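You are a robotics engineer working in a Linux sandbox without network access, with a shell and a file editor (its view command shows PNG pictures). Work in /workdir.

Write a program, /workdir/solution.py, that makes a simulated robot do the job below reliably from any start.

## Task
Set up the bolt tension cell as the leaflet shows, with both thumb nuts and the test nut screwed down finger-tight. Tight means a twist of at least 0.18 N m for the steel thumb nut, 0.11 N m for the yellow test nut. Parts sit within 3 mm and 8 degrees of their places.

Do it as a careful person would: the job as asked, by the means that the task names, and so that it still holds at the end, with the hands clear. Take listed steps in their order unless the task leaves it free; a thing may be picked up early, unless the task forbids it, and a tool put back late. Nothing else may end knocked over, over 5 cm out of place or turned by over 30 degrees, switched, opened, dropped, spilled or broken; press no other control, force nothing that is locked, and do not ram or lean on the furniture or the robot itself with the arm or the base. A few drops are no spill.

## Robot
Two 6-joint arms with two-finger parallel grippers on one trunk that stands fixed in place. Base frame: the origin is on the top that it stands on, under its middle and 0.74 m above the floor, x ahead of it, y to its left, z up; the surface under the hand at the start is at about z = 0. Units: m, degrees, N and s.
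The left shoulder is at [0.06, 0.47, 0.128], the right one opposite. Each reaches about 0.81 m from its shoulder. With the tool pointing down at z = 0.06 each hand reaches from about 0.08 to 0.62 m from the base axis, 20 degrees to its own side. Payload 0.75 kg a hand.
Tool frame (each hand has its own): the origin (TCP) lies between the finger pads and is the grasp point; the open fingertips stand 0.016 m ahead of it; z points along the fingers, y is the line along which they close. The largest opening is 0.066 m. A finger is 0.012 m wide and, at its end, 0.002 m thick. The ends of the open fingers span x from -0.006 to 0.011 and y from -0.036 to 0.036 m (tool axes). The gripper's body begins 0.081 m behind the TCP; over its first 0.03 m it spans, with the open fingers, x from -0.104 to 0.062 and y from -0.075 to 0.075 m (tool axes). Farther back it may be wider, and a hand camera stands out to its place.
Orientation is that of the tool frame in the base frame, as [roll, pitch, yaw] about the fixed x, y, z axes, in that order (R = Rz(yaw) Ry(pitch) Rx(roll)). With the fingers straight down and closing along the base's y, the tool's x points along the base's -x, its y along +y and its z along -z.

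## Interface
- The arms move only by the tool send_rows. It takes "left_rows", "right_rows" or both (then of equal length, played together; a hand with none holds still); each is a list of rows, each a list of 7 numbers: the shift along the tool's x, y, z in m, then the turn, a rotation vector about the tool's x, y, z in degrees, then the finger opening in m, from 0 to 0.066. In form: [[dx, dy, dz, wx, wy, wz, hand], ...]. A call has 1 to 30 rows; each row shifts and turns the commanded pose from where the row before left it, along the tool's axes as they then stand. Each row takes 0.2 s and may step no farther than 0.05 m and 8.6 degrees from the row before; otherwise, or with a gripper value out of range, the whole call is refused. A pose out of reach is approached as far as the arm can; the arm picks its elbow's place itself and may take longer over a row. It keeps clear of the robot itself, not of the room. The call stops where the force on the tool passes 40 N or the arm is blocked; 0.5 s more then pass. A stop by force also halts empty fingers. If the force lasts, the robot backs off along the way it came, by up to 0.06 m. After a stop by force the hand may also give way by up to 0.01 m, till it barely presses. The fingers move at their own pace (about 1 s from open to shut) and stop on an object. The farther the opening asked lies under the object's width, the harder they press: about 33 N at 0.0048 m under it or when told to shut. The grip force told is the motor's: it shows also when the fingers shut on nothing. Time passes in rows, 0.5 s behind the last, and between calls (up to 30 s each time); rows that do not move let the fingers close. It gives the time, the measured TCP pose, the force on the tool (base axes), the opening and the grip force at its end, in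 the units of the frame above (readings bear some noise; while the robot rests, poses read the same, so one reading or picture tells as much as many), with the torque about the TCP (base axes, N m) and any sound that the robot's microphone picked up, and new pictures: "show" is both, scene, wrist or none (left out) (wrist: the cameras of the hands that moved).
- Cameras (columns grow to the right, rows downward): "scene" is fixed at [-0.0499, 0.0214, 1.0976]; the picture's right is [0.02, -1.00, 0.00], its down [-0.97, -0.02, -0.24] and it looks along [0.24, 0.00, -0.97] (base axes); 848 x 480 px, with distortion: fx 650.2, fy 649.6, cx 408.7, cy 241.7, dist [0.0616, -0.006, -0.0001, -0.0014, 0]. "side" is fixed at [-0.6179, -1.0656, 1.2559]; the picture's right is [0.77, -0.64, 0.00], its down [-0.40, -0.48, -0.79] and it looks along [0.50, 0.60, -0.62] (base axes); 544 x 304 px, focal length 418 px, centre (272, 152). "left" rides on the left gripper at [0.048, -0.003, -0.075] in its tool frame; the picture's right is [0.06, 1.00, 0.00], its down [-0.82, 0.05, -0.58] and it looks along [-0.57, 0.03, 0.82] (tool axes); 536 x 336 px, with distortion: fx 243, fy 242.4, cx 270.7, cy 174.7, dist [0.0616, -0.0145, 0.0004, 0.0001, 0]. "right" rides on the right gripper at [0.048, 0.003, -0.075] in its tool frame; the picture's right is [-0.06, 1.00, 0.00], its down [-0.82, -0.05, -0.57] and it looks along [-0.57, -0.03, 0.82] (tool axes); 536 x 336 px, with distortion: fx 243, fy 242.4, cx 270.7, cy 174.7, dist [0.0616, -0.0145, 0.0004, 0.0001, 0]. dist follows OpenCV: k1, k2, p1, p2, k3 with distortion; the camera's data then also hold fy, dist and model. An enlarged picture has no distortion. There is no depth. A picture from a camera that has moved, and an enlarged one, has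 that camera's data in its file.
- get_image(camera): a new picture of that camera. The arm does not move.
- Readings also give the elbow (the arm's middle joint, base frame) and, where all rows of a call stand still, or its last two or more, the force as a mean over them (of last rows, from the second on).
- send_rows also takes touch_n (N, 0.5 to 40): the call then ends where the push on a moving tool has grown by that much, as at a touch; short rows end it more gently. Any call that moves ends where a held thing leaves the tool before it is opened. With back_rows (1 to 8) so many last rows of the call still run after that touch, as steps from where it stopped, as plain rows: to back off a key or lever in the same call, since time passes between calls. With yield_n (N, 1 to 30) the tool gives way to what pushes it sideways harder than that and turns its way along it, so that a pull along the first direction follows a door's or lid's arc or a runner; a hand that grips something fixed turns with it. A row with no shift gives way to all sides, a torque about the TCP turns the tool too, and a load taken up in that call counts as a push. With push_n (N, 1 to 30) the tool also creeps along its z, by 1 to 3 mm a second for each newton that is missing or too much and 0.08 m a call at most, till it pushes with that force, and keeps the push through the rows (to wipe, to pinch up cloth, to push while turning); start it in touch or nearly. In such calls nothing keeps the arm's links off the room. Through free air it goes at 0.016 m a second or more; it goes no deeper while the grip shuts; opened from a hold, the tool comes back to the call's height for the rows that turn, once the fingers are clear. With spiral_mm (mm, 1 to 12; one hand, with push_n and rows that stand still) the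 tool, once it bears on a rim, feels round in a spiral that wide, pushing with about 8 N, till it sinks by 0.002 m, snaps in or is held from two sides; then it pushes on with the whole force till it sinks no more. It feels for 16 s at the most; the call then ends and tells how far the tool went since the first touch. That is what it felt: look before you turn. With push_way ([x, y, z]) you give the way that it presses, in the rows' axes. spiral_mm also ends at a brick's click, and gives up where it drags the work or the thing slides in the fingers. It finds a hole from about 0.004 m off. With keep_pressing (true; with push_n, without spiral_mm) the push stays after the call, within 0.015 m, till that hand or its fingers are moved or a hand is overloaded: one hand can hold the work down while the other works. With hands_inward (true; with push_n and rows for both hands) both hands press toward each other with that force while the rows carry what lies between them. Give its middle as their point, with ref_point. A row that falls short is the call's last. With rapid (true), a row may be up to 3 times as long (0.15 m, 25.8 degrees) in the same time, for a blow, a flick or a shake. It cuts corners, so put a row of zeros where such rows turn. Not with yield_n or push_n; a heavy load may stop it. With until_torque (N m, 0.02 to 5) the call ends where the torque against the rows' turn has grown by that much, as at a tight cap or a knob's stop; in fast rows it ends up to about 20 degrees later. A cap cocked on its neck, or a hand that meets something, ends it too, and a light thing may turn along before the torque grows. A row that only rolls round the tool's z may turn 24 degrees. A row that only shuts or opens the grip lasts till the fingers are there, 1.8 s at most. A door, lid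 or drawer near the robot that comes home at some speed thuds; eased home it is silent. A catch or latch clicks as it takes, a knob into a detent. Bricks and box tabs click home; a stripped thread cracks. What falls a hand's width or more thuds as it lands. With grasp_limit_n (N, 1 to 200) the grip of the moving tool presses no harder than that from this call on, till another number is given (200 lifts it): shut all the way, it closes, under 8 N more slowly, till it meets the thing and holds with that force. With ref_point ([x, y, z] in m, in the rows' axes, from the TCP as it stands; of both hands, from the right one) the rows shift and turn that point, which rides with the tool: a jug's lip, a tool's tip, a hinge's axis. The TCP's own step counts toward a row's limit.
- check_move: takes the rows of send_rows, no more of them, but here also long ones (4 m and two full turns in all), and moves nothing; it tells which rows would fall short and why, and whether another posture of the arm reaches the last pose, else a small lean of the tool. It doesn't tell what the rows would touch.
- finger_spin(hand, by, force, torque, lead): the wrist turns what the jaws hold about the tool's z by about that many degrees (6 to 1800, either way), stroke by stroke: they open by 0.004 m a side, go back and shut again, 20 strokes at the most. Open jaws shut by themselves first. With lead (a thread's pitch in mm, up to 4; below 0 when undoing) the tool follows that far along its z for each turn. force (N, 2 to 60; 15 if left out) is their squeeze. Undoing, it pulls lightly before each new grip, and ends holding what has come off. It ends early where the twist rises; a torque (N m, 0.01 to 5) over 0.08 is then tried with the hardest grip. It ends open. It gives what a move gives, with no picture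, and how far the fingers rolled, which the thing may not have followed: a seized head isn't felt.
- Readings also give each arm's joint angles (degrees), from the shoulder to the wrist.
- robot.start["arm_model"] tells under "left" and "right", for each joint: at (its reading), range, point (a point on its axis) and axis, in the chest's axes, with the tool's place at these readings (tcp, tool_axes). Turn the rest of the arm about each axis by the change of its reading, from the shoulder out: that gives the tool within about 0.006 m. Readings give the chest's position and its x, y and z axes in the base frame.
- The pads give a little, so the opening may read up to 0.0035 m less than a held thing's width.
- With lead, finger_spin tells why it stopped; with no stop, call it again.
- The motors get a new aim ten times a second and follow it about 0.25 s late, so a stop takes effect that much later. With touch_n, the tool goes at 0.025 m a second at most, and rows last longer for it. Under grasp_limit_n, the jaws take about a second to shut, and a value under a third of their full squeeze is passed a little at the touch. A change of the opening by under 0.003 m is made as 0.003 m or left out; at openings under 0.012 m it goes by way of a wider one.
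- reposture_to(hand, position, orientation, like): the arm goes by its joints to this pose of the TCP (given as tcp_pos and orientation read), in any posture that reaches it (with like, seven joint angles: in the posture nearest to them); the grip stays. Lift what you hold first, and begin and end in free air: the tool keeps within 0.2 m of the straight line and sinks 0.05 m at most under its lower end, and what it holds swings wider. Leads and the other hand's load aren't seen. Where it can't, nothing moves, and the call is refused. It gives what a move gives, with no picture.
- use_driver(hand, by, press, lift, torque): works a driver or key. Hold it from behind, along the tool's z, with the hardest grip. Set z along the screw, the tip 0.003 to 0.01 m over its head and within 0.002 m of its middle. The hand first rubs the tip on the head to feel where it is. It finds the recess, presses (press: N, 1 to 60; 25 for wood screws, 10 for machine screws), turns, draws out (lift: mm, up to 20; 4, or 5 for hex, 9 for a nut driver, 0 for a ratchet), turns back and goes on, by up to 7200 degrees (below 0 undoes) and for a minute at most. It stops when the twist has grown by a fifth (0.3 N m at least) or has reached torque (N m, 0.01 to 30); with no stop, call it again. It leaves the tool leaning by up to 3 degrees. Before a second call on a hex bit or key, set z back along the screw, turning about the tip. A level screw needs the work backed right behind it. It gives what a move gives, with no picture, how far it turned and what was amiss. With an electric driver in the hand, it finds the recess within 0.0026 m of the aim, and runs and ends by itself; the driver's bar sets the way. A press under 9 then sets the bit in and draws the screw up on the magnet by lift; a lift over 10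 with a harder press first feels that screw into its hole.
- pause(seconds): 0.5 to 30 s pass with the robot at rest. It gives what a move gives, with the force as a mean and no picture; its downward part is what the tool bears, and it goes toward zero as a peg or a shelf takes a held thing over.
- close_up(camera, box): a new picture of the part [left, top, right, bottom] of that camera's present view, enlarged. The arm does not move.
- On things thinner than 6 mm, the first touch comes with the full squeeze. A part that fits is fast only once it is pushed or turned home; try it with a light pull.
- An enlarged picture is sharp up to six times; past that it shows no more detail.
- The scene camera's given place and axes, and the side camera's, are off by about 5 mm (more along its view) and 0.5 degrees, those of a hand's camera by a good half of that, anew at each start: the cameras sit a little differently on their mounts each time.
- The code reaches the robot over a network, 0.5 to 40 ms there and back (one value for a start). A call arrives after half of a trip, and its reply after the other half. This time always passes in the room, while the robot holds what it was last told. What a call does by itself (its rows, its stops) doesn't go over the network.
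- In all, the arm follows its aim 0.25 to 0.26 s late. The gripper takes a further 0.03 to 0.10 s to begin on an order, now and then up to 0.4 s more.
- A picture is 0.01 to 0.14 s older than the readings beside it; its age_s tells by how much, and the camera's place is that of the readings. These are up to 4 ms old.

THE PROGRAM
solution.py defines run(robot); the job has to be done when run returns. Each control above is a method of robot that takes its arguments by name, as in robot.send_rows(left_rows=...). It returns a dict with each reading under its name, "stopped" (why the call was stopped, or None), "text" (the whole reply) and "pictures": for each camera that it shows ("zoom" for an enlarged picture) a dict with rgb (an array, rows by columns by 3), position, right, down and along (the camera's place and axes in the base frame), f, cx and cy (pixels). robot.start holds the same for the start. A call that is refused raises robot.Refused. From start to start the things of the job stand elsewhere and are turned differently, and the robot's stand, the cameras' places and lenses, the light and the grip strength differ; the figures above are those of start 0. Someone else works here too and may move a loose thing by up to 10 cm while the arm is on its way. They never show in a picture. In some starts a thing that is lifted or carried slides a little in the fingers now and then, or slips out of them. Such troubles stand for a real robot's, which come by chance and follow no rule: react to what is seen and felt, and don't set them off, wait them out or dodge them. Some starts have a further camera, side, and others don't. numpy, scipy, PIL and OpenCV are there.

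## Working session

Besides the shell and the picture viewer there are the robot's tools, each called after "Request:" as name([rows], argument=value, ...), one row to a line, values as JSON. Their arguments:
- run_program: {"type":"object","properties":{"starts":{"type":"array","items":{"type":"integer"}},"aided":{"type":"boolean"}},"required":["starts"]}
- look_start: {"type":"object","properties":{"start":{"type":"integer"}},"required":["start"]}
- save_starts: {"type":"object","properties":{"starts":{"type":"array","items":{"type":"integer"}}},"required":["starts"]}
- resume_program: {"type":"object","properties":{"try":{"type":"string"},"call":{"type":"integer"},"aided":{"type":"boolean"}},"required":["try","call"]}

Start 0 reads:
time: 0.0
left_tcp_pos: [0.3606, 0.2127, 0.2295]
left_orientation: [179.6, -0.5, 179.9]
left_contact_force: [0.0, 0.3, -0.3]
left_moment: [0.04, -0.02, -0.02]
left_grip_width: 0.066
left_grip_force: 0.1
left_joint angles: [40.6, 7.5, 0.0, 80.3, 0.0, 92.8, 40.5]
left_elbow: [0.135, 0.4058, 0.418]
right_tcp_pos: [0.3445, -0.0818, 0.2276]
right_orientation: [-179.4, -0.5, 180.0]
right_contact_force: [0.2, -0.3, 0.4]
right_moment: [0.0, -0.01, -0.01]
right_grip_width: 0.066
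right_grip_force: 0.0
right_joint angles: [53.7, 27.3, 0.0, 51.1, 0.1, 102.4, 53.7]
right_elbow: [0.173, -0.3159, 0.367]
chest position: [-0.0001, 0.0002, 0.1281]
chest axes: [[1.0, 0.0, 0.0], [0.0, 1.0, 0.0], [0.0, 0.0, 1.0]]
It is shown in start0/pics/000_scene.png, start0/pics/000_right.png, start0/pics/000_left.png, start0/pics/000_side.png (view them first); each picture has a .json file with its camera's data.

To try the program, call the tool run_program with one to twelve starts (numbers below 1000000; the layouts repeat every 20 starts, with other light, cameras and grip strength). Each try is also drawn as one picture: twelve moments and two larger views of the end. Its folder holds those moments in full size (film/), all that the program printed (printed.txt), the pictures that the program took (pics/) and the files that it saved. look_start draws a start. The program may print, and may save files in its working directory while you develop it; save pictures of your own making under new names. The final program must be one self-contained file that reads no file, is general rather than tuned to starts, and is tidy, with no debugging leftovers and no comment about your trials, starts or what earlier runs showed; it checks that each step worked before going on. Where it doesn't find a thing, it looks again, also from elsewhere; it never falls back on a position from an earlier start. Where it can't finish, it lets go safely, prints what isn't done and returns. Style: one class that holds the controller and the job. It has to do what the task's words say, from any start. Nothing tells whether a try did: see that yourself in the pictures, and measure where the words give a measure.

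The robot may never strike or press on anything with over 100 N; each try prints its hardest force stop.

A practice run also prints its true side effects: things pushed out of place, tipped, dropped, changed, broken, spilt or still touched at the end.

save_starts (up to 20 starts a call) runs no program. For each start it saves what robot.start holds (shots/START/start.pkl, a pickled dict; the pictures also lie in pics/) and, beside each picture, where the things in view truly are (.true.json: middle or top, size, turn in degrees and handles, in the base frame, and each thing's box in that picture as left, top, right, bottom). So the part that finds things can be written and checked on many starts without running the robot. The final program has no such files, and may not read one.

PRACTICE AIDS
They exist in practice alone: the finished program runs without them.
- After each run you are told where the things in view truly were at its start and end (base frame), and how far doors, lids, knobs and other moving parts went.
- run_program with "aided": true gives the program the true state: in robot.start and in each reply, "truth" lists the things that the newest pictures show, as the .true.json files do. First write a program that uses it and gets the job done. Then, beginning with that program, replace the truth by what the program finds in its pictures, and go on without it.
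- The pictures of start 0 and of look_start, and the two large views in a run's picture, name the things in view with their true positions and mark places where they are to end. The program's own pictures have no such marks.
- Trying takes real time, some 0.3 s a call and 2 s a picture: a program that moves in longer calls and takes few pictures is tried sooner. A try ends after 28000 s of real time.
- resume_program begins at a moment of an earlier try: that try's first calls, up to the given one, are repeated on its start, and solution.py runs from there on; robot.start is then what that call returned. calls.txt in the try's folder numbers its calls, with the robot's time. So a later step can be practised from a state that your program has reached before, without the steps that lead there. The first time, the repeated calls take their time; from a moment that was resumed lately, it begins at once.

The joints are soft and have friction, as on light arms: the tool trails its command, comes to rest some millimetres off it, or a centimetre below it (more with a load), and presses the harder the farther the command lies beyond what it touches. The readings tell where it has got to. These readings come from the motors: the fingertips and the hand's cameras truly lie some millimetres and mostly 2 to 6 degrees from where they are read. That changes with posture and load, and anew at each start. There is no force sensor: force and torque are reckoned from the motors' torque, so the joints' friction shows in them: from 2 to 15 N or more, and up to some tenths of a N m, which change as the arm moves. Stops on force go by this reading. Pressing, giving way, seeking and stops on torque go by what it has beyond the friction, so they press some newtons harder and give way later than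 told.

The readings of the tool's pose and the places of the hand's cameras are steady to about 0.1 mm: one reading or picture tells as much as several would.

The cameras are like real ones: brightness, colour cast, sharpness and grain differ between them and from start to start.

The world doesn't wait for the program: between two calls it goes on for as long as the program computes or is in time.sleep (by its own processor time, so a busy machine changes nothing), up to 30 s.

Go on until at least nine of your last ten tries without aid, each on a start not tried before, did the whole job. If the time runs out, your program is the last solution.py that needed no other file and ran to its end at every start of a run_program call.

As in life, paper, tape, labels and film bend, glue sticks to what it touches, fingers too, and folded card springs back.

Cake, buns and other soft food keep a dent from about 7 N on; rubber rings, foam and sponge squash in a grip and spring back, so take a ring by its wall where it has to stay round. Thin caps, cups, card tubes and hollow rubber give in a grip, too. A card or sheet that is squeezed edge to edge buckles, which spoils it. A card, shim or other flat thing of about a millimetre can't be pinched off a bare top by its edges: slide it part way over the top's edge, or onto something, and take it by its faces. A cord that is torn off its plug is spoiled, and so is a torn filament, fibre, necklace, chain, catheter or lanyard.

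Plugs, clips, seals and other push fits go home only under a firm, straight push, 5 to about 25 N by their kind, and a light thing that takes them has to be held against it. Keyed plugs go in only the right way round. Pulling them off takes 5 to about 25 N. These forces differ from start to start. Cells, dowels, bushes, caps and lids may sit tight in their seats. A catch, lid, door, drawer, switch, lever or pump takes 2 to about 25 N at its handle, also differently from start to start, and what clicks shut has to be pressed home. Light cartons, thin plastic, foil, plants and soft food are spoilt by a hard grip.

```bash
cd /workdir; ls -laR . | head -60; nproc; free -g; python3 -V; pip list 2>/dev/null | head -80
```

```text
.:
total 16
drwxr-xr-x  4 agent agent 4096 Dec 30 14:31 .
drwxr-xr-x 22 root  root  4096 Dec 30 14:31 ..
drwxr-xr-x  2 agent agent 4096 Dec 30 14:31 pics
drwxr-xr-x  3 agent agent 4096 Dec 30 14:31 start0

./pics:
total 8
drwxr-xr-x 2 agent agent 4096 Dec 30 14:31 .
drwxr-xr-x 4 agent agent 4096 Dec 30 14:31 ..

./start0:
total 12
drwxr-xr-x 3 agent agent 4096 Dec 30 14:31 .
drwxr-xr-x 4 agent agent 4096 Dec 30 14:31 ..
drwxr-xr-x 2 agent agent 4096 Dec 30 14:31 pics

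./start0/pics:
total 1296
drwxr-xr-x 2 agent agent   4096 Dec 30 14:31 .
drwxr-xr-x 3 agent agent   4096 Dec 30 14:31 ..
-rw-r--r-- 1 agent agent    276 Jan  1  1970 000_left.json
-rw-r--r-- 1 agent agent 220793 Jan  1  1970 000_left.png
-rw-r--r-- 1 agent agent    279 Jan  1  1970 000_right.json
-rw-r--r-- 1 agent agent 242948 Jan  1  1970 000_right.png
-rw-r--r-- 1 agent agent    278 Jan  1  1970 000_scene.json
-rw-r--r-- 1 agent agent 506336 Jan  1  1970 000_scene.png
-rw-r--r-- 1 agent agent    199 Jan  1  1970 000_side.json
-rw-r--r-- 1 agent agent 324674 Jan  1  1970 000_side.png
2
               total        used        free      shared  buff/cache   available
Mem:               3           0           3           0           0           3
Swap:              0           0           0
Python 3.13.15
```

View /workdir/start0/pics/000_scene.png

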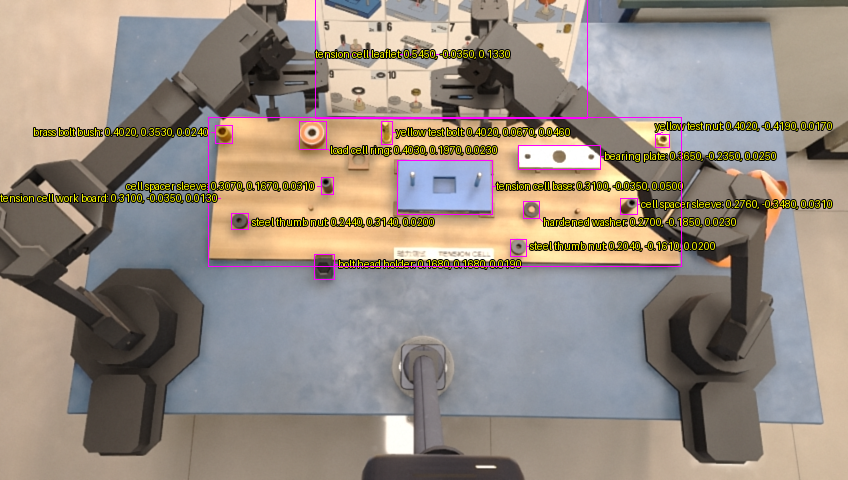

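View /workdir/start0/pics/000_right.png

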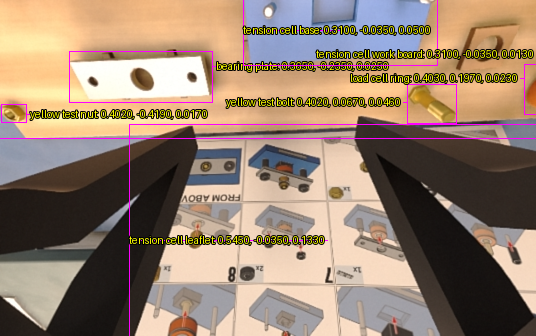

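View /workdir/start0/pics/000_left.png

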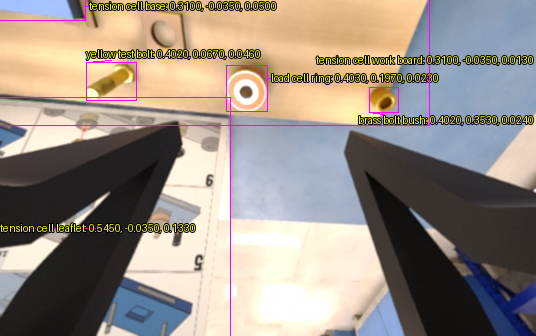

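View /workdir/start0/pics/000_side.png

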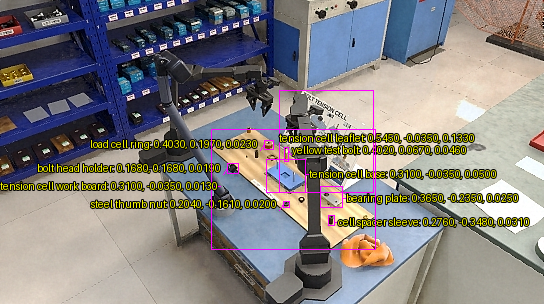

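Request:
save_starts(starts=[0,1,2,3,4,5,6,7,8,9,10,11,12,13,14,15,16,17,18,19])

```text
shots/0: start.pkl, pics/000_scene.true.json, pics/000_right.true.json, pics/000_left.true.json, pics/000_side.true.json
shots/1: start.pkl, pics/000_scene.true.json, pics/000_right.true.json, pics/000_left.true.json, pics/000_side.true.json
shots/2: start.pkl, pics/000_scene.true.json, pics/000_right.true.json, pics/000_left.true.json, pics/000_side.true.json
shots/3: start.pkl, pics/000_scene.true.json, pics/000_right.true.json, pics/000_left.true.json, pics/000_side.true.json
shots/4: start.pkl, pics/000_scene.true.json, pics/000_right.true.json, pics/000_left.true.json, pics/000_side.true.json
shots/5: start.pkl, pics/000_scene.true.json, pics/000_right.true.json, pics/000_left.true.json, pics/000_side.true.json
shots/6: start.pkl, pics/000_scene.true.json, pics/000_right.true.json, pics/000_left.true.json, pics/000_side.true.json
shots/7: start.pkl, pics/000_scene.true.json, pics/000_right.true.json, pics/000_left.true.json, pics/000_side.true.json
shots/8: start.pkl, pics/000_scene.true.json, pics/000_right.true.json, pics/000_left.true.json, pics/000_side.true.json
shots/9: start.pkl, pics/000_scene.true.json, pics/000_right.true.json, pics/000_left.true.json, pics/000_side.true.json
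shots/10: start.pkl, pics/000_scene.true.json, pics/000_right.true.json, pics/000_left.true.json, pics/000_side.true.json
shots/11: start.pkl, pics/000_scene.true.json, pics/000_right.true.json, pics/000_left.true.json, pics/000_side.true.json
shots/12: start.pkl, pics/000_scene.true.json, pics/000_right.true.json, pics/000_left.true.json, pics/000_side.true.json
shots/13: start.pkl, pics/000_scene.true.json, pics/000_right.true.json, pics/000_left.true.json, pics/000_side.true.json
shots/14: start.pkl, pics/000_scene.true.json, pics/000_right.true.json, pics/000_left.true.json, pics/000_side.true.json
shots/15: start.pkl, pics/000_scene.true.json, pics/000_right.true.json, pics/000_left.true.json, pics/000_side.true.json
shots/16: start.pkl, pics/000_scene.true.json, pics/000_right.true.json, pics/000_left.true.json, pics/000_side.true.json
shots/17: start.pkl, pics/000_scene.true.json, pics/000_right.true.json, pics/000_left.true.json, pics/000_side.true.json
shots/18: start.pkl, pics/000_scene.true.json, pics/000_right.true.json, pics/000_left.true.json, pics/000_side.true.json
shots/19: start.pkl, pics/000_scene.true.json, pics/000_right.true.json, pics/000_left.true.json, pics/000_side.true.json
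```

```bash
cd /workdir; cat start0/pics/*.json; python3 -c "
import numpy, scipy, cv2, PIL; print(numpy.__version__, scipy.__version__, cv2.__version__, PIL.__version__)"; python3 -c "import matplotlib; print('mpl')"; python3 -c "import torch"; python3 -c "import sklearn"; which gcc g++ cc
```

```text
{"position": [0.3137, 0.2104, 0.3041], "right": [-0.0596, 0.9981, 0.0085], "down": [0.8223, 0.0442, 0.5673], "along": [0.5659, 0.0408, -0.8235], "f": 243.0, "cx": 270.7, "cy": 174.7, "fy": 242.4, "dist": [0.0616, -0.0145, 0.0004, 0.0001, 0], "model": "radial", "age_s": 0.049}{"position": [0.2971, -0.0768, 0.3041], "right": [0.0582, 0.9983, -0.0112], "down": [0.8224, -0.0415, 0.5674], "along": [0.5659, -0.0423, -0.8234], "f": 243.0, "cx": 270.7, "cy": 174.7, "fy": 242.4, "dist": [0.0616, -0.0145, 0.0004, 0.0001, 0], "model": "radial", "age_s": 0.038}{"position": [-0.0499, 0.0214, 1.0976], "right": [0.0158, -0.9999, 0.0], "down": [-0.9712, -0.0154, -0.2378], "along": [0.2378, 0.0038, -0.9713], "f": 650.2, "cx": 408.7, "cy": 241.7, "fy": 649.6, "dist": [0.0616, -0.006, -0.0001, -0.0014, 0], "model": "radial", "age_s": 0.017}{"position": [-0.6179, -1.0656, 1.2559], "right": [0.7692, -0.6391, 0.0], "down": [-0.395, -0.4754, -0.7861], "along": [0.5023, 0.6046, -0.6181], "f": 417.6, "cx": 272.0, "cy": 152.0, "age_s": 0.029}2.3.5 1.16.1 4.12.0 12.3.0Traceback (most recent call last):
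  File "<string>", line 1, in <module>
    import matplotlib; print('mpl')
    ^^^^^^^^^^^^^^^^^
ModuleNotFoundError: No module named 'matplotlib'
Traceback (most recent call last):
  File "<string>", line 1, in <module>
    import torch
ModuleNotFoundError: No module named 'torch'
Traceback (most recent call last):
  File "<string>", line 1, in <module>
    import sklearn
ModuleNotFoundError: No module named 'sklearn'
which: no gcc in (/usr/local/sbin:/usr/local/bin:/usr/sbin:/usr/bin:/sbin:/bin)
which: no g++ in (/usr/local/sbin:/usr/local/bin:/usr/sbin:/usr/bin:/sbin:/bin)
which: no cc in (/usr/local/sbin:/usr/local/bin:/usr/sbin:/usr/bin:/sbin:/bin)
```

```bash
cd /workdir; cat shots/0/pics/000_scene.true.json; echo; python3 -c "
import pickle
s=pickle.load(open('shots/0/start.pkl','rb'))
for k,v in s.items():
    if k=='pictures':
        for c,p in v.items(): print(c,{a:(b if a!='rgb' else b.shape) for a,b in p.items()})
    else: print(k,':',v)
"; ls shots/0/pics
```

```text
{"time_s": 0.0, "things": [{"name": "bolt head holder", "centre": [0.168, 0.168, 0.019], "size": [0.036, 0.028, 0.024], "yaw": 2.0, "tilt": 29, "foot_top_z": [0.0, 0.038], "box": [314, 254, 334, 279]}, {"name": "yellow test bolt", "centre": [0.402, 0.067, 0.046], "size": [0.018, 0.021, 0.068], "yaw": 132.0, "tilt": 0, "foot_top_z": [0.012, 0.08], "box": [381, 121, 392, 144]}, {"name": "load cell ring", "centre": [0.403, 0.197, 0.023], "size": [0.043, 0.043, 0.022], "yaw": -78.0, "tilt": 0, "foot_top_z": [0.012, 0.034], "box": [299, 121, 326, 149]}, {"name": "cell spacer sleeve", "centre": [0.307, 0.167, 0.031], "size": [0.018, 0.018, 0.037], "yaw": -9.0, "tilt": 0, "foot_top_z": [0.012, 0.049], "box": [321, 177, 333, 194]}, {"name": "cell spacer sleeve", "centre": [0.276, -0.348, 0.031], "size":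 [0.018, 0.018, 0.037], "yaw": 38.0, "tilt": 0, "foot_top_z": [0.012, 0.049], "box": [620, 198, 637, 214]}, {"name": "bearing plate", "centre": [0.365, -0.235, 0.025], "size": [0.14, 0.04, 0.01], "yaw": -90.0, "tilt": 0, "foot_top_z": [0.02, 0.03], "box": [518, 145, 600, 169]}, {"name": "brass bolt bush", "centre": [0.402, 0.353, 0.024], "size": [0.022, 0.022, 0.024], "yaw": 101.0, "tilt": 0, "foot_top_z": [0.012, 0.036], "box": [215, 125, 232, 143]}, {"name": "hardened washer", "centre": [0.27, -0.185, 0.023], "size": [0.027, 0.027, 0.004], "yaw": -90.0, "tilt": 0, "foot_top_z": [0.021, 0.025], "box": [523, 201, 539, 218]}, {"name": "steel thumb nut", "centre": [0.244, 0.314, 0.02], "size": [0.026, 0.026, 0.015], "yaw": -86.0, "tilt": 0, "foot_top_z": [0.012, 0.027], "box": [231, 213, 248, 229]}, {"name": "steel thumb nut", "centre": [0.204, -0.161, 0.02], "size": [0.026, 0.026, 0.015], "yaw": -172.0, "tilt": 0, "foot_top_z": [0.012, 0.027], "box": [510, 239, 526, 256]}, {"name": "yellow test nut", "centre": [0.402, -0.419, 0.017], "size": [0.018, 0.021, 0.011], "yaw": -136.0, "tilt": 0, "foot_top_z": [0.012, 0.023], "box": [655, 134, 669, 147]}, {"name": "tension cell base", "centre": [0.31, -0.035, 0.05], "size": [0.16, 0.09, 0.077], "yaw": -90.0, "tilt": 0, "foot_top_z": [0.012, 0.089], "box": [397, 160, 492, 214]}, {"name": "tension cell work board", "centre": [0.31, -0.035, 0.013], "size": [0.8, 0.26, 0.026], "yaw": -90.0, "tilt": 0, "foot_top_z": [0.0, 0.026], "box": [208, 117, 681, 266]}, {"name": "tension cell leaflet", "centre": [0.545, -0.035, 0.133], "size": [0.42, 0.193, 0.265], "yaw": -90.0, "tilt": 0, "foot_top_z": [0.0, 0.265], "box": [315, -7, 587, 118]}]}
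stopped : None
text : time: 0.0
left_tcp_pos: [0.3606, 0.2127, 0.2295]
left_orientation: [179.6, -0.5, 179.9]
left_contact_force: [0.0, 0.3, -0.3]
left_moment: [0.04, -0.02, -0.02]
left_grip_width: 0.066
left_grip_force: 0.1
left_joint angles: [40.6, 7.5, 0.0, 80.3, 0.0, 92.8, 40.5]
left_elbow: [0.135, 0.4058, 0.418]
right_tcp_pos: [0.3445, -0.0818, 0.2276]
right_orientation: [-179.4, -0.5, 180.0]
right_contact_force: [0.2, -0.3, 0.4]
right_moment: [0.0, -0.01, -0.01]
right_grip_width: 0.066
right_grip_force: 0.0
right_joint angles: [53.7, 27.3, 0.0, 51.1, 0.1, 102.4, 53.7]
right_elbow: [0.173, -0.3159, 0.367]
chest position: [-0.0001, 0.0002, 0.1281]
chest axes: [[1.0, 0.0, 0.0], [0.0, 1.0, 0.0], [0.0, 0.0, 1.0]]
time : 0.0
left_tcp_pos : [0.3606, 0.2127, 0.2295]
left_orientation : [179.6, -0.5, 179.9]
left_contact_force : [0.0, 0.3, -0.3]
left_moment : [0.04, -0.02, -0.02]
left_grip_width : 0.066
left_grip_force : 0.1
left_joint angles : [40.6, 7.5, 0.0, 80.3, 0.0, 92.8, 40.5]
left_elbow : [0.135, 0.4058, 0.418]
right_tcp_pos : [0.3445, -0.0818, 0.2276]
right_orientation : [-179.4, -0.5, 180.0]
right_contact_force : [0.2, -0.3, 0.4]
right_moment : [0.0, -0.01, -0.01]
right_grip_width : 0.066
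right_grip_force : 0.0
right_joint angles : [53.7, 27.3, 0.0, 51.1, 0.1, 102.4, 53.7]
right_elbow : [0.173, -0.3159, 0.367]
chest position : [-0.0001, 0.0002, 0.1281]
chest axes : [[1.0, 0.0, 0.0], [0.0, 1.0, 0.0], [0.0, 0.0, 1.0]]
scene {'position': array([-0.0499,  0.0214,  1.0976]), 'right': array([ 0.0158, -0.9999,  0.    ]), 'down': array([-0.9712, -0.0154, -0.2378]), 'along': array([ 0.2378,  0.0038, -0.9713]), 'f': 650.2, 'cx': 408.7, 'cy': 241.7, 'fy': 649.6, 'dist': array([ 0.0616, -0.006 , -0.0001, -0.0014,  0.    ]), 'model': 'radial', 'age_s': 0.017, 'rgb': (480, 848, 3)}
right {'position': array([ 0.2971, -0.0768,  0.3041]), 'right': array([ 0.0582,  0.9983, -0.0112]), 'down': array([ 0.8224, -0.0415,  0.5674]), 'along': array([ 0.5659, -0.0423, -0.8234]), 'f': 243.0, 'cx': 270.7, 'cy': 174.7, 'fy': 242.4, 'dist': array([ 0.0616, -0.0145,  0.0004,  0.0001,  0.    ]), 'model': 'radial', 'age_s': 0.038, 'rgb': (336, 536, 3)}
left {'position': array([0.3137, 0.2104, 0.3041]), 'right': array([-0.0596,  0.9981,  0.0085]), 'down': array([0.8223, 0.0442, 0.5673]), 'along': array([ 0.5659,  0.0408, -0.8235]), 'f': 243.0, 'cx': 270.7, 'cy': 174.7, 'fy': 242.4, 'dist': array([ 0.0616, -0.0145,  0.0004,  0.0001,  0.    ]), 'model': 'radial', 'age_s': 0.049, 'rgb': (336, 536, 3)}
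side {'position': array([-0.6179, -1.0656,  1.2559]), 'right': array([ 0.7692, -0.6391,  0.    ]), 'down': array([-0.395 , -0.4754, -0.7861]), 'along': array([ 0.5023,  0.6046, -0.6181]), 'f': 417.6, 'cx': 272.0, 'cy': 152.0, 'age_s': 0.029, 'rgb': (304, 544, 3)}
arm_model : {'left': {'at': [40.57, 7.52, 0.0, 80.31, 0.04, 92.85, 40.46], 'range': [[-175.0, 175.0], [-104.0, 70.0], [0.0, 0.0], [2.0, 178.0], [-175.0, 175.0], [-105.0, 126.0], [-175.0, 175.0]], 'point': [[0.06, 0.47, -0.048], [0.06, 0.47, 0.0], [0.06, 0.47, 0.0], [0.1347, 0.4061, 0.2897], [0.2865, 0.2761, 0.2973], [0.3624, 0.2111, 0.301], [0.3614, 0.2119, 0.1963]], 'axis': [[0.0, 0.0, -1.0], [0.6503, 0.7596, 0.0], [0.0, 0.0, 0.0], [0.6503, 0.7596, 0.0], [-0.7591, 0.6499, -0.0379], [0.6504, 0.7596, -0.0007], [0.0093, -0.0071, 0.9999]], 'slides': [False, False, False, False, False, False, False], 'tcp': [0.3606, 0.2125, 0.1013], 'tool_axes': [[-1.0, 0.0011, 0.0085], [0.0011, 1.0, 0.0071], [-0.0085, 0.0071, -0.9999]]}, 'right': {'at': [53.75, 27.31, 0.0, 51.12, 0.07, 102.42, 53.68], 'range': [[-175.0, 175.0], [-104.0, 70.0], [0.0, 0.0], [2.0, 178.0], [-175.0, 175.0], [-105.0, 126.0], [-175.0, 175.0]], 'point': [[0.06, -0.47, -0.048], [0.06, -0.47, 0.0], [0.06, -0.47, 0.0], [0.1727, -0.3163, 0.2393], [0.2885, -0.1583, 0.2794], [0.3465, -0.0793, 0.2995], [0.3455, -0.0805, 0.1947]], 'axis': [[0.0, 0.0, 1.0], [-0.8064, 0.5913, 0.0], [0.0, 0.0, 0.0], [-0.8064, 0.5913, 0.0], [0.5793, 0.79, 0.2006], [-0.8066, 0.5911, 0.0011], [-0.0096, -0.0112, -0.9999]], 'slides': [False, False, False, False, False, False, False], 'tcp': [0.3446, -0.0816, 0.0997], 'tool_axes': [[-1.0, -0.0006, 0.0088], [-0.0007, 0.9999, -0.0112], [-0.0088, -0.0112, -0.9999]]}}
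000_left.json
000_left.png
000_left.true.json
000_right.json
000_right.png
000_right.true.json
000_scene.json
000_scene.png
000_scene.true.json
000_side.json
000_side.png
000_side.true.json
```

```bash
cd /workdir; mkdir -p tmp; python3 -c "
import cv2,numpy as np
for k in range(0,20,4):
    ims=[cv2.imread(f'shots/{i}/pics/000_scene.png') for i in range(k,k+4)]
    cv2.imwrite(f'tmp/sc{k}.png',np.vstack([np.hstack(ims[:2]),np.hstack(ims[2:])]))
"
```

```text
(no output)
```

View /workdir/tmp/sc0.png

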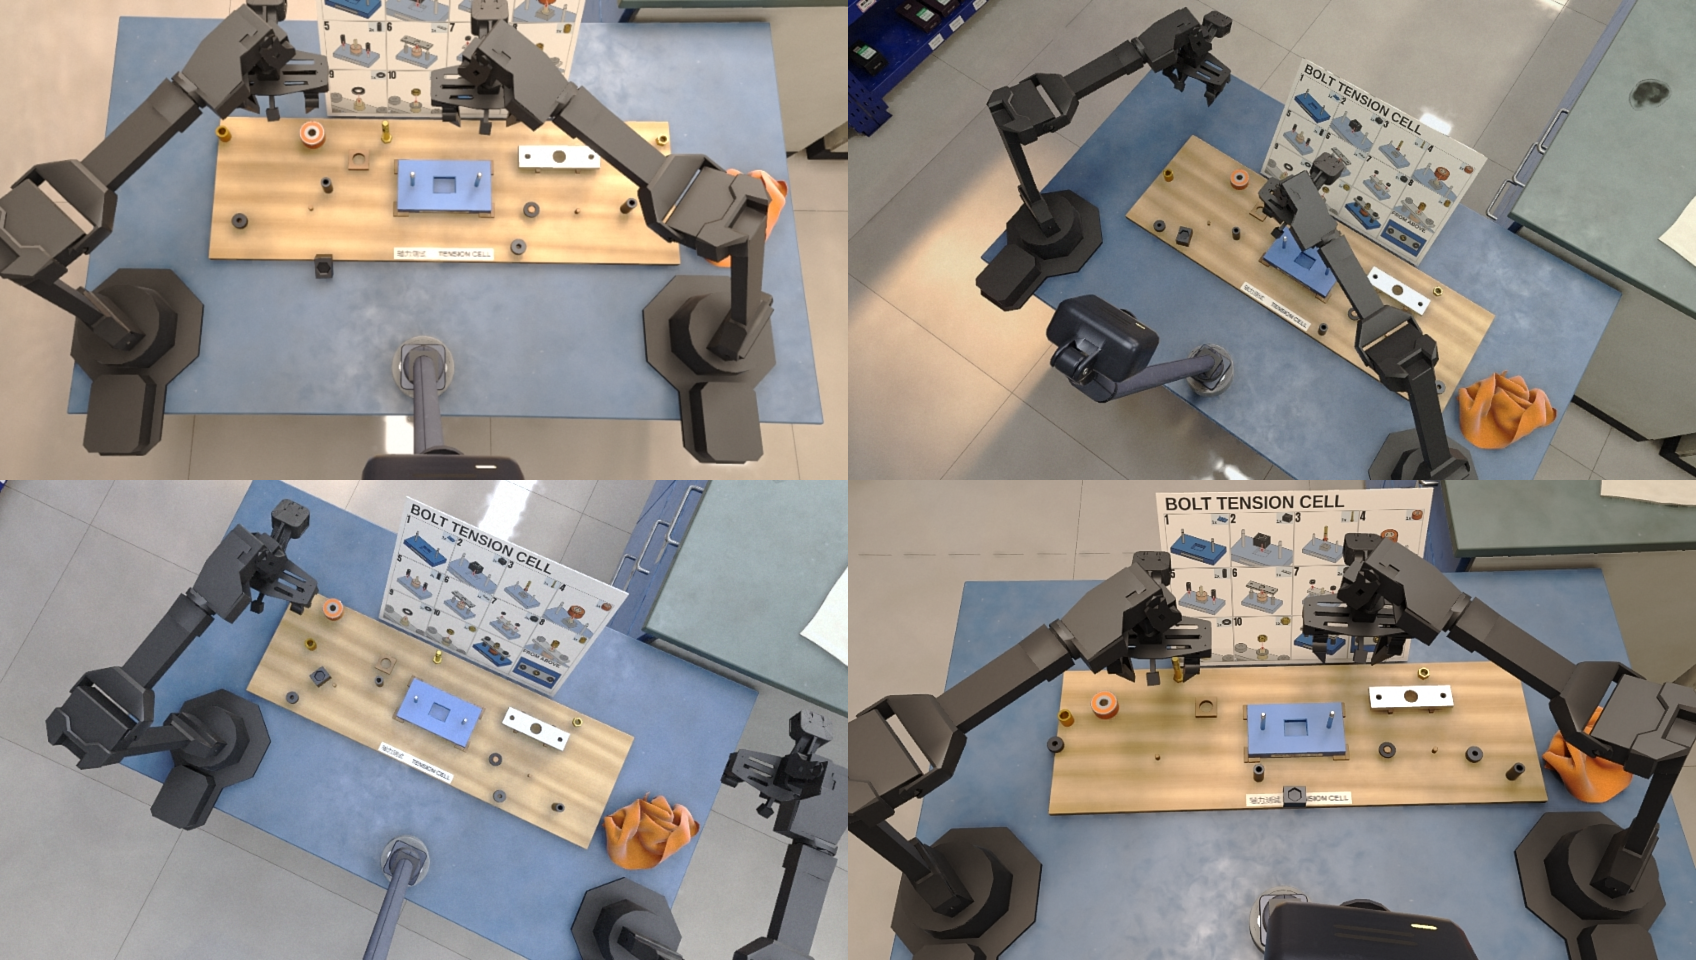

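```bash
cd /workdir; python3 -c "
import json,glob,pickle,numpy as np
from collections import defaultdict
T=defaultdict(list)
for i in range(20):
    th={}
    for f in glob.glob(f'shots/{i}/pics/*.true.json'):
        for t in json.load(open(f))['things']:
            th[(t['name'],tuple(t['centre']))]=t
    for (n,c),t in th.items(): T[n].append((i,c,t['yaw'],t['tilt'],t['size'],t['foot_top_z']))
for n,l in T.items():
    print(n)
    for x in l: print('  ',x[0],*x[1],'yaw',x[2],'tilt',x[3],x[4] if x[4]!=l[0][4] or x is l[0] else '',x[5] if x[5]!=l[0][5] or x is l[0] else '')
for i in range(20):
    s=pickle.load(open(f'shots/{i}/start.pkl','rb'))
    p=s['pictures']['scene']
    print(i,s['left_tcp_pos'],s['right_tcp_pos'],s['arm_model']['left']['point'][1],s['arm_model']['right']['point'][1],s['chest position'],p['position'],p['f'],p['rgb'].shape,'side' in s['pictures'], s['pictures']['left']['f'],s['pictures']['left']['rgb'].shape)
"
```

```text
Traceback (most recent call last):
  File "<string>", line 10, in <module>
    for (n,c),t in th.items(): T[n].append((i,c,t['yaw'],t['tilt'],t['size'],t['foot_top_z']))
                                                ~^^^^^^^
KeyError: 'yaw'
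```

View /workdir/tmp/sc4.png

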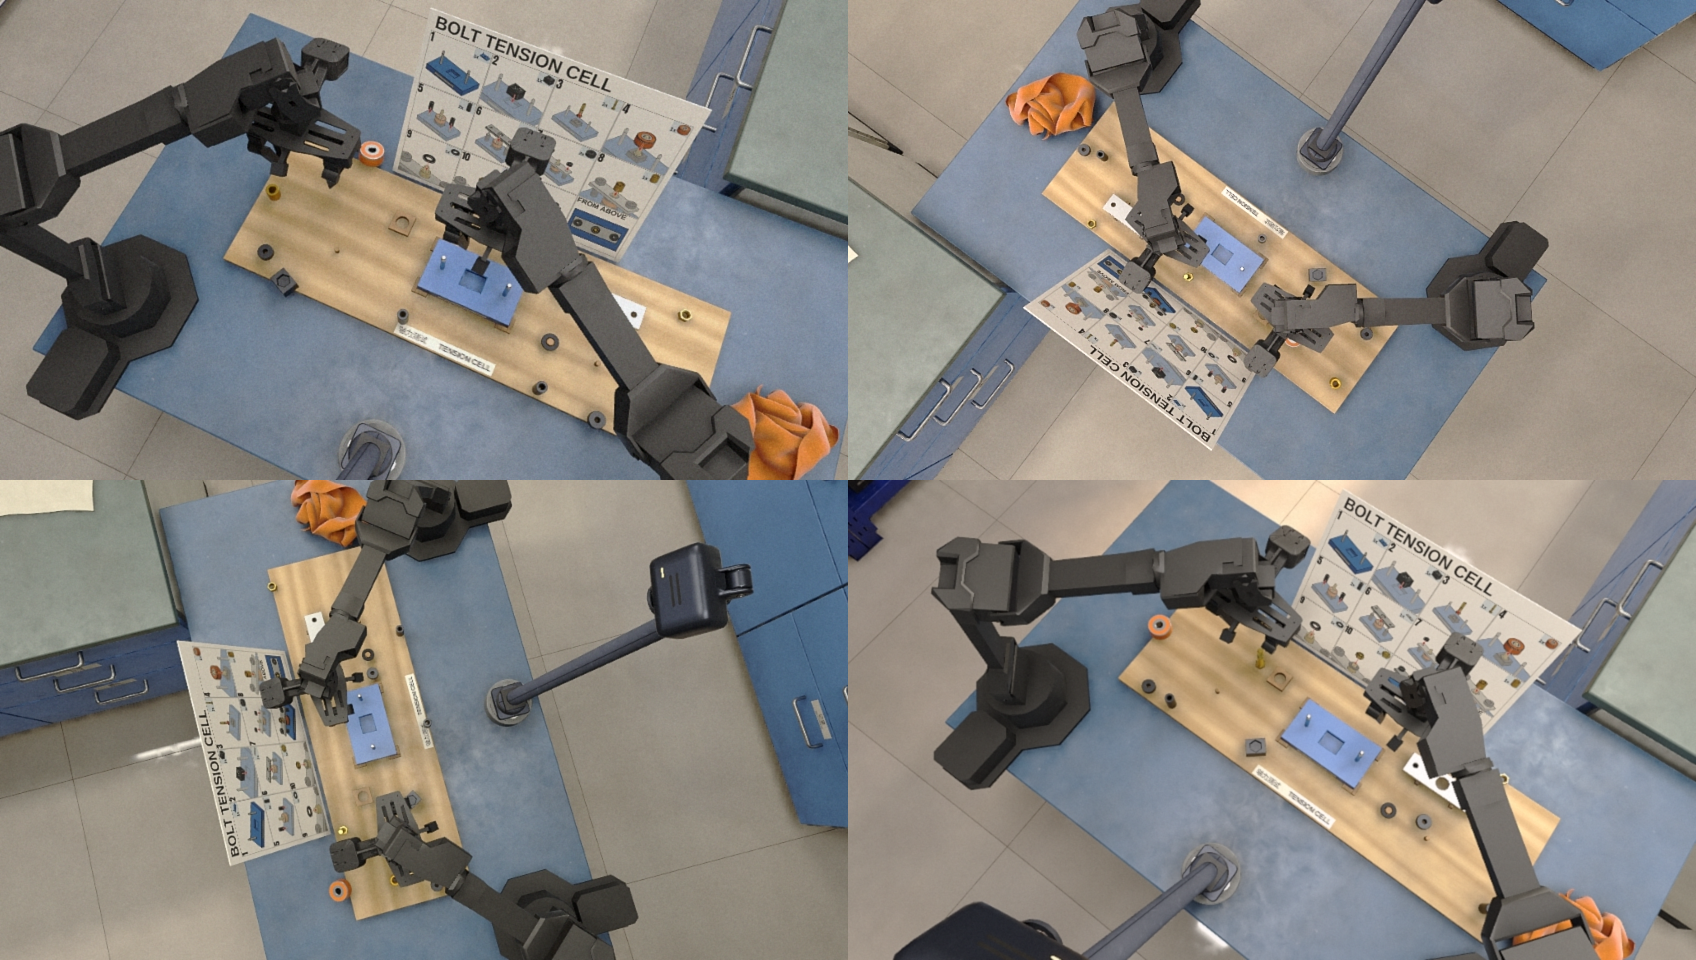

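```bash
cd /workdir; python3 -c "
import json,glob,pickle,numpy as np
from collections import defaultdict
T=defaultdict(list)
for i in range(20):
    th={}
    for f in glob.glob(f'shots/{i}/pics/*.true.json'):
        for t in json.load(open(f))['things']:
            if 'yaw' not in t: 
                th[(t['name'],tuple(t.get('centre',t.get('top',[0]))))]=dict(t,yaw=None,tilt=None,size=t.get('size'),foot_top_z=None); continue
            th[(t['name'],tuple(t['centre']))]=t
    for (n,c),t in th.items(): T[n].append((i,c,t['yaw'],t['tilt'],t['size'],t['foot_top_z']))
for n,l in T.items():
    print(n, l[0][4], l[0][5])
    print('  '+'; '.join(f'{x[0]}:{[round(v*1000) for v in x[1]]} y{x[2]}'+(f' T{x[3]}' if x[3] else '')+(f' S{x[4]}' if x[4]!=l[0][4] else '') for x in l))
for i in range(20):
    s=pickle.load(open(f'shots/{i}/start.pkl','rb'))
    p=s['pictures']['scene']
    print(i,s['left_tcp_pos'],s['right_tcp_pos'],s['arm_model']['left']['point'][1],s['arm_model']['right']['point'][1],p['position'],p['f'],'side' in s['pictures'], s['pictures']['left']['f'],s['pictures']['right']['f'])
"
```

```text
bolt head holder [0.036, 0.028, 0.024] [0.0, 0.038]
  0:[168, 168, 19] y2.0 T29; 1:[211, 219, 24] y20.0; 2:[273, 329, 24] y153.0; 3:[193, -27, 24] y88.0; 4:[183, 247, 24] y65.0; 5:[222, 157, 24] y-51.0; 6:[261, 150, 24] y29.0; 7:[223, 71, 24] y-50.0; 8:[251, 94, 24] y-95.0; 9:[207, 76, 24] y91.0; 10:[247, 254, 24] y-141.0; 11:[342, 248, 24] y167.0; 12:[343, 206, 24] y-168.0; 13:[186, -2, 24] y39.0; 14:[295, 242, 24] y61.0; 15:[155, 196, 14] y85.0 T90; 16:[225, 22, 24] y-54.0; 17:[245, 255, 24] y66.0; 18:[213, -15, 24] y162.0; 19:[188, -12, 24] y28.0
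yellow test bolt [0.018, 0.021, 0.068] [0.012, 0.08]
  0:[402, 67, 46] y132.0; 1:[414, 97, 46] y-3.0; 2:[416, 117, 46] y95.0; 3:[420, 163, 46] y-161.0; 4:[403, -108, 46] y-41.0; 5:[393, -65, 46] y-38.0; 6:[419, 174, 46] y-24.0; 7:[363, 163, 46] y63.0; 8:[420, 34, 46] y-101.0; 9:[386, 156, 46] y100.0; 10:[404, 29, 46] y-158.0; 11:[416, -14, 46] y-80.0; 12:[394, 190, 46] y144.0; 13:[420, 174, 46] y-118.0; 14:[347, 254, 46] y75.0; 15:[402, -41, 46] y-169.0; 16:[382, 11, 46] y77.0; 17:[384, -125, 46] y-5.0; 18:[399, 1, 46] y-42.0; 19:[387, -5, 46] y53.0
load cell ring [0.043, 0.043, 0.022] [0.012, 0.034]
  0:[403, 197, 23] y-78.0; 1:[398, 199, 23] y41.0; 2:[419, 369, 23] y-147.0; 3:[365, 286, 23] y18.0; 4:[457, 219, 18] y-178.0 T20; 5:[360, 195, 23] y-90.0; 6:[456, 294, 18] y-152.0 T20; 7:[307, 362, 23] y83.0; 8:[348, 364, 23] y-107.0; 9:[403, 293, 23] y8.0; 10:[455, 260, 18] y-165.0 T21; 11:[434, 296, 23] y79.0; 12:[311, 398, 23] y-112.0; 13:[451, 282, 19] y121.0 T24; 14:[427, 331, 23] y47.0; 15:[378, 230, 23] y115.0; 16:[394, 233, 23] y-178.0; 17:[398, 219, 23] y85.0; 18:[452, 217, 19] y-4.0 T24; 19:[418, 175, 23] y-74.0
cell spacer sleeve [0.018, 0.018, 0.037] [0.012, 0.049]
  0:[307, 167, 31] y-9.0; 0:[276, -348, 31] y38.0; 1:[279, 126, 31] y130.0; 1:[201, -148, 31] y-48.0; 2:[316, 209, 31] y-13.0; 2:[233, -241, 31] y-20.0; 3:[232, 29, 31] y-40.0; 3:[224, -384, 31] y-50.0; 4:[209, 45, 31] y19.0; 4:[194, -194, 31] y-157.0; 5:[231, 14, 31] y-15.0; 5:[294, -374, 31] y-80.0; 6:[184, -2, 31] y-116.0; 6:[188, -217, 31] y-177.0; 7:[200, 249, 31] y-31.0; 7:[228, -402, 31] y-98.0; 8:[157, 95, 9] y-90.0 T90; 8:[219, -323, 31] y-50.0; 9:[219, 130, 31] y22.0; 9:[326, -245, 31] y-164.0; 10:[198, 226, 31] y32.0; 10:[234, -230, 31] y160.0; 11:[229, 156, 31] y148.0; 11:[205, -197, 31] y-14.0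; 12:[193, 28, 31] y24.0; 12:[259, -244, 31] y-54.0; 13:[307, 117, 31] y57.0; 13:[185, -232, 31] y42.0; 14:[222, 213, 31] y-113.0; 14:[221, -269, 31] y-161.0; 15:[262, 85, 31] y-151.0; 15:[197, -253, 31] y7.0; 16:[190, 115, 31] y110.0; 16:[208, -296, 31] y31.0; 17:[290, 160, 31] y-52.0; 17:[240, -369, 31] y-149.0; 18:[312, 164, 31] y-19.0; 18:[218, -215, 31] y-35.0; 19:[187, -71, 31] y-139.0; 19:[266, -190, 31] y145.0
bearing plate [0.14, 0.04, 0.01] [0.02, 0.03]
  0:[365, -235, 25] y-90.0; 1:[365, -235, 25] y-90.0; 2:[365, -135, 25] y-90.0; 3:[365, -235, 25] y-90.0; 4:[365, -235, 25] y-90.0; 5:[365, -235, 25] y-90.0; 6:[365, -235, 25] y-90.0; 7:[365, -235, 25] y-90.0; 8:[365, -235, 25] y-90.0; 9:[365, -135, 25] y-90.0; 10:[365, -235, 25] y-90.0; 11:[365, -235, 25] y-90.0; 12:[365, -185, 25] y-90.0; 13:[365, -235, 25] y-90.0; 14:[365, -135, 25] y-90.0; 15:[365, -235, 25] y-90.0; 16:[365, -235, 25] y-90.0; 17:[365, -235, 25] y-90.0; 18:[365, -235, 25] y-90.0; 19:[365, -285, 25] y-90.0
brass bolt bush [0.022, 0.022, 0.024] [0.012, 0.036]
  0:[402, 353, 24] y101.0; 1:[314, 341, 24] y57.0; 2:[328, 379, 24] y-153.0; 3:[342, 349, 24] y26.0; 4:[318, 340, 24] y-30.0; 5:[386, 325, 24] y-122.0; 6:[337, 303, 24] y30.0; 7:[432, 213, 24] y-99.0; 8:[400, 208, 24] y108.0; 9:[420, 392, 24] y61.0; 10:[310, 283, 24] y-85.0; 11:[371, 358, 24] y151.0; 12:[402, 378, 24] y-99.0; 13:[327, 327, 24] y27.0; 14:[377, 441, 24] y-136.0; 15:[439, 255, 24] y126.0; 16:[364, 358, 24] y155.0; 17:[405, 322, 24] y116.0; 18:[333, 353, 24] y-179.0; 19:[472, 245, 11] y91.0 T90
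hardened washer [0.027, 0.027, 0.004] [0.021, 0.025]
  0:[270, -185, 23] y-90.0; 1:[270, -185, 23] y-90.0; 2:[270, -85, 23] y-90.0; 3:[270, -185, 23] y-90.0; 4:[270, -185, 23] y-90.0; 5:[270, -185, 23] y-90.0; 6:[270, -185, 23] y-90.0; 7:[270, -185, 23] y-90.0; 8:[270, -185, 23] y-90.0; 9:[270, -85, 23] y-90.0; 10:[270, -185, 23] y-90.0; 11:[270, -185, 23] y-90.0; 12:[270, -135, 23] y-90.0; 13:[270, -185, 23] y-90.0; 14:[270, -85, 23] y-90.0; 15:[270, -185, 23] y-90.0; 16:[270, -185, 23] y-90.0; 17:[270, -185, 23] y-90.0; 18:[270, -185, 23] y-90.0; 19:[270, -235, 23] y-90.0
steel thumb nut [0.026, 0.026, 0.015] [0.012, 0.027]
  0:[244, 314, 20] y-86.0; 0:[204, -161, 20] y-172.0; 1:[201, 281, 20] y65.0; 1:[233, -404, 20] y6.0; 2:[207, 364, 20] y54.0; 2:[203, -124, 20] y-14.0; 3:[295, 362, 20] y126.0; 3:[259, -327, 20] y-42.0; 4:[217, 301, 20] y86.0; 4:[187, -290, 20] y-115.0; 5:[261, 318, 20] y-180.0; 5:[307, -416, 20] y-85.0; 6:[255, 337, 20] y138.0; 6:[271, -142, 20] y167.0; 7:[200, 303, 20] y-115.0; 7:[290, -245, 20] y-123.0; 8:[254, 288, 20] y-167.0; 8:[212, -223, 20] y23.0; 9:[298, 437, 20] y-156.0; 9:[167, -100, 13] y-90.0 T90; 10:[188, 268, 20] y180.0; 10:[237, -354, 20] y-113.0; 11:[213, 275, 20] y76.0; 11:[249, -247, 20] y-51.0; 12:[298, 338, 20] y47.0; 12:[324, -306, 20] y-156.0; 13:[214, 269, 20] y-102.0; 13:[253, -348, 20] y76.0; 14:[274, 411, 20] y149.0; 14:[187, -177, 20] y114.0; 15:[288, 320, 20] y-113.0; 15:[308, -390, 20] y107.0; 16:[299, 359, 20] y159.0; 16:[212, -188, 20] y-74.0; 17:[265, 345, 20] y16.0; 17:[217, -280, 20] y51.0; 18:[280, 294, 20] y-153.0; 18:[189, -295, 20] y-151.0; 19:[268, 240, 20] y-166.0; 19:[203, -235, 20] y52.0
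yellow test nut [0.018, 0.021, 0.011] [0.012, 0.023]
  0:[402, -419, 17] y-136.0; 1:[416, -308, 17] y-131.0; 2:[417, -211, 17] y88.0; 3:[415, -266, 17] y-95.0; 4:[402, -367, 17] y-124.0; 5:[427, -305, 17] y68.0; 6:[438, -391, 17] y33.0; 7:[439, -318, 17] y164.0; 8:[360, -419, 17] y143.0; 9:[392, -349, 5] y158.0; 10:[433, -420, 17] y97.0; 11:[423, -402, 17] y-169.0; 12:[389, -367, 17] y24.0; 13:[374, -380, 17] y38.0; 14:[413, -275, 17] y5.0; 15:[416, -276, 17] y112.0; 16:[429, -308, 17] y163.0; 17:[363, -382, 17] y-154.0; 18:[454, -298, 9] y89.0 T90; 19:[450, -388, 9] y-92.0 T90
tension cell base [0.16, 0.09, 0.077] [0.012, 0.089]
  0:[310, -35, 50] y-90.0; 1:[310, -35, 50] y-90.0; 2:[310, 65, 50] y-90.0; 3:[310, -35, 50] y-90.0; 4:[310, -35, 50] y-90.0; 5:[310, -35, 50] y-90.0; 6:[310, -35, 50] y-90.0; 7:[310, -35, 50] y-90.0; 8:[310, -35, 50] y-90.0; 9:[310, 65, 50] y-90.0; 10:[310, -35, 50] y-90.0; 11:[310, -35, 50] y-90.0; 12:[310, 15, 50] y-90.0; 13:[310, -35, 50] y-90.0; 14:[310, 65, 50] y-90.0; 15:[310, -35, 50] y-90.0; 16:[310, -35, 50] y-90.0; 17:[310, -35, 50] y-90.0; 18:[310, -35, 50] y-90.0; 19:[310, -85, 50] y-90.0
tension cell work board [0.8, 0.26, 0.026] [0.0, 0.026]
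  0:[310, -35, 13] y-90.0; 1:[310, -35, 13] y-90.0; 2:[310, 65, 13] y-90.0; 3:[310, -35, 13] y-90.0; 4:[310, -35, 13] y-90.0; 5:[310, -35, 13] y-90.0; 6:[310, -35, 13] y-90.0; 7:[310, -35, 13] y-90.0; 8:[310, -35, 13] y-90.0; 9:[310, 65, 13] y-90.0; 10:[310, -35, 13] y-90.0; 11:[310, -35, 13] y-90.0; 12:[310, 15, 13] y-90.0; 13:[310, -35, 13] y-90.0; 14:[310, 65, 13] y-90.0; 15:[310, -35, 13] y-90.0; 16:[310, -35, 13] y-90.0; 17:[310, -35, 13] y-90.0; 18:[310, -35, 13] y-90.0; 19:[310, -85, 13] y-90.0
tension cell leaflet [0.42, 0.193, 0.265] [0.0, 0.265]
  0:[545, -35, 133] y-90.0; 1:[545, -35, 133] y-90.0; 2:[545, 65, 133] y-90.0; 3:[545, -35, 133] y-90.0; 4:[545, -35, 133] y-90.0; 5:[545, -35, 133] y-90.0; 6:[545, -35, 133] y-90.0; 7:[545, -35, 133] y-90.0; 8:[548, -56, 133] y-91.0; 9:[545, 65, 133] y-90.0; 10:[545, -35, 133] y-90.0; 11:[545, -35, 133] y-90.0; 12:[545, 15, 133] y-90.0; 13:[545, -35, 133] y-90.0; 14:[545, 65, 133] y-90.0; 15:[545, -35, 133] y-90.0; 16:[545, -22, 133] y-90.0; 17:[549, -30, 133] y-90.0; 18:[545, -35, 133] y-90.0; 19:[547, -91, 133] y-90.0
orange cloth None None
  2:[279, -432, 22] yNone; 9:[279, -432, 22] yNone
0 [0.3606, 0.2127, 0.2295] [0.3445, -0.0818, 0.2276] [0.06, 0.47, 0.0] [0.06, -0.47, 0.0] [-0.0499  0.0214  1.0976] 650.2 True 243.0 243.0
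1 [0.4269, 0.3231, 0.2295] [0.2887, -0.0257, 0.2285] [0.06, 0.47, 0.0] [0.06, -0.47, 0.0] [-0.1795 -0.2244  1.3562] 650.2 True 243.0 243.0
2 [0.3486, 0.3953, 0.2604] [0.396, -0.4696, 0.2046] [0.06, 0.47, 0.0] [0.06, -0.47, 0.0] [0.1464 0.0569 1.1618] 538.3 True 243.0 243.0
3 [0.3114, 0.1699, 0.2296] [0.3379, -0.1071, 0.2285] [0.06, 0.47, 0.0] [0.06, -0.47, 0.0] [-0.1298  0.0428  1.0193] 650.2 True 243.0 243.0
4 [0.2869, 0.2086, 0.2898] [0.2862, -0.0498, 0.2723] [0.06, 0.47, 0.0] [0.06, -0.47, 0.0] [ 0.0018 -0.0631  1.0618] 650.2 True 243.0 243.0
5 [0.3215, 0.1487, 0.2296] [0.3365, -0.1101, 0.2299] [0.06, 0.47, 0.0] [0.06, -0.47, 0.0] [0.3255 0.0666 1.441 ] 650.2 True 243.0 243.0
6 [0.2925, 0.2001, 0.2822] [0.3439, -0.0844, 0.2281] [0.06, 0.47, 0.0] [0.06, -0.47, 0.0] [0.2645 0.1333 1.4363] 650.2 True 243.0 243.0
7 [0.3186, 0.1552, 0.2547] [0.3317, -0.1241, 0.2293] [0.06, 0.47, 0.0] [0.06, -0.47, 0.0] [ 0.0074 -0.0928  1.0677] 590.9 True 243.0 243.0
8 [0.3246, 0.1438, 0.2641] [0.3394, -0.1026, 0.2282] [0.06, 0.47, 0.0] [0.06, -0.47, 0.0] [ 0.6818 -0.0561  1.3677] 650.2 True 243.0 243.0
9 [0.3469, 0.2347, 0.2305] [0.3494, -0.0591, 0.2282] [0.06, 0.47, 0.0] [0.06, -0.47, 0.0] [0.4112 0.1149 1.4472] 650.2 True 243.0 243.0
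10 [0.2943, 0.1971, 0.2781] [0.3467, -0.0729, 0.2279] [0.06, 0.47, 0.0] [0.06, -0.47, 0.0] [ 0.0805 -0.1451  1.1036] 559.8 True 243.0 243.0
11 [0.3049, 0.1812, 0.2797] [0.3416, -0.0936, 0.2282] [0.06, 0.47, 0.0] [0.06, -0.47, 0.0] [-0.449  -0.6458  1.0826] 650.2 True 243.0 243.0
12 [0.3106, 0.2813, 0.3106] [0.2899, -0.0083, 0.2276] [0.06, 0.47, 0.0] [0.06, -0.47, 0.0] [-0.0838  0.1583  1.0269] 650.2 True 243.0 243.0
13 [0.3191, 0.1538, 0.2298] [0.3423, -0.0912, 0.2282] [0.06, 0.47, 0.0] [0.06, -0.47, 0.0] [ 0.2783 -0.1392  1.4468] 611.1 True 243.0 243.0
14 [0.3947, 0.4254, 0.2971] [0.2896, -0.0168, 0.228] [0.06, 0.47, 0.0] [0.06, -0.47, 0.0] [0.0147 0.1976 1.0463] 626.8 True 243.0 243.0
15 [0.3051, 0.1809, 0.2585] [0.2842, -0.0581, 0.2654] [0.06, 0.47, 0.0] [0.06, -0.47, 0.0] [ 0.4258 -0.1749  1.3924] 612.5 True 243.0 243.0
16 [0.2851, 0.2104, 0.3102] [0.3422, -0.09, 0.2287] [0.06, 0.47, 0.0] [0.06, -0.47, 0.0] [-0.1072  0.1994  1.0066] 650.2 True 243.0 243.0
17 [0.4301, 0.3255, 0.2297] [0.2794, -0.0775, 0.272] [0.06, 0.47, 0.0] [0.06, -0.47, 0.0] [ 0.4055 -0.0608  1.0574] 454.6 True 243.0 243.0
18 [0.3607, 0.212, 0.2301] [0.3388, -0.1032, 0.2287] [0.06, 0.47, 0.0] [0.06, -0.47, 0.0] [-0.0602  0.2085  1.0134] 650.2 True 243.0 243.0
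19 [0.3265, 0.138, 0.2296] [0.3285, -0.1322, 0.2293] [0.06, 0.47, 0.0] [0.06, -0.47, 0.0] [0.3082 0.1937 1.0532] 575.2 True 243.0 243.0
```

```bash
cd /workdir; cat > solution.py <<'EOF'
import numpy as np, cv2
def run(robot):
    def cu(name, cam, box):
        r = robot.close_up(camera=cam, box=box)
        p = r['pictures']['zoom']
        print(name, {k:(v if k!='rgb' else v.shape) for k,v in p.items()}, r['time'])
        cv2.imwrite(name+'.png', p['rgb'][:,:,::-1])
    cu('leaf', 'scene', [370, 10, 640, 220])
    cu('leaf1', 'scene', [395, 30, 520, 130])
    cu('leaf2', 'scene', [500, 70, 630, 170])
    cu('leaf3', 'scene', [378, 80, 500, 180])
    cu('leaf4', 'scene', [470, 120, 600, 220])
    cu('base', 'scene', [380, 180, 500, 280])
    cu('leftparts', 'scene', [270, 110, 410, 230])
    cu('rightparts', 'scene', [470, 220, 600, 340])
    cu('w', 'left', [100, 0, 300, 130])
    print(dir(robot))
    print(robot.pause(seconds=0.5))
EOF
```

```text
(no output)
```

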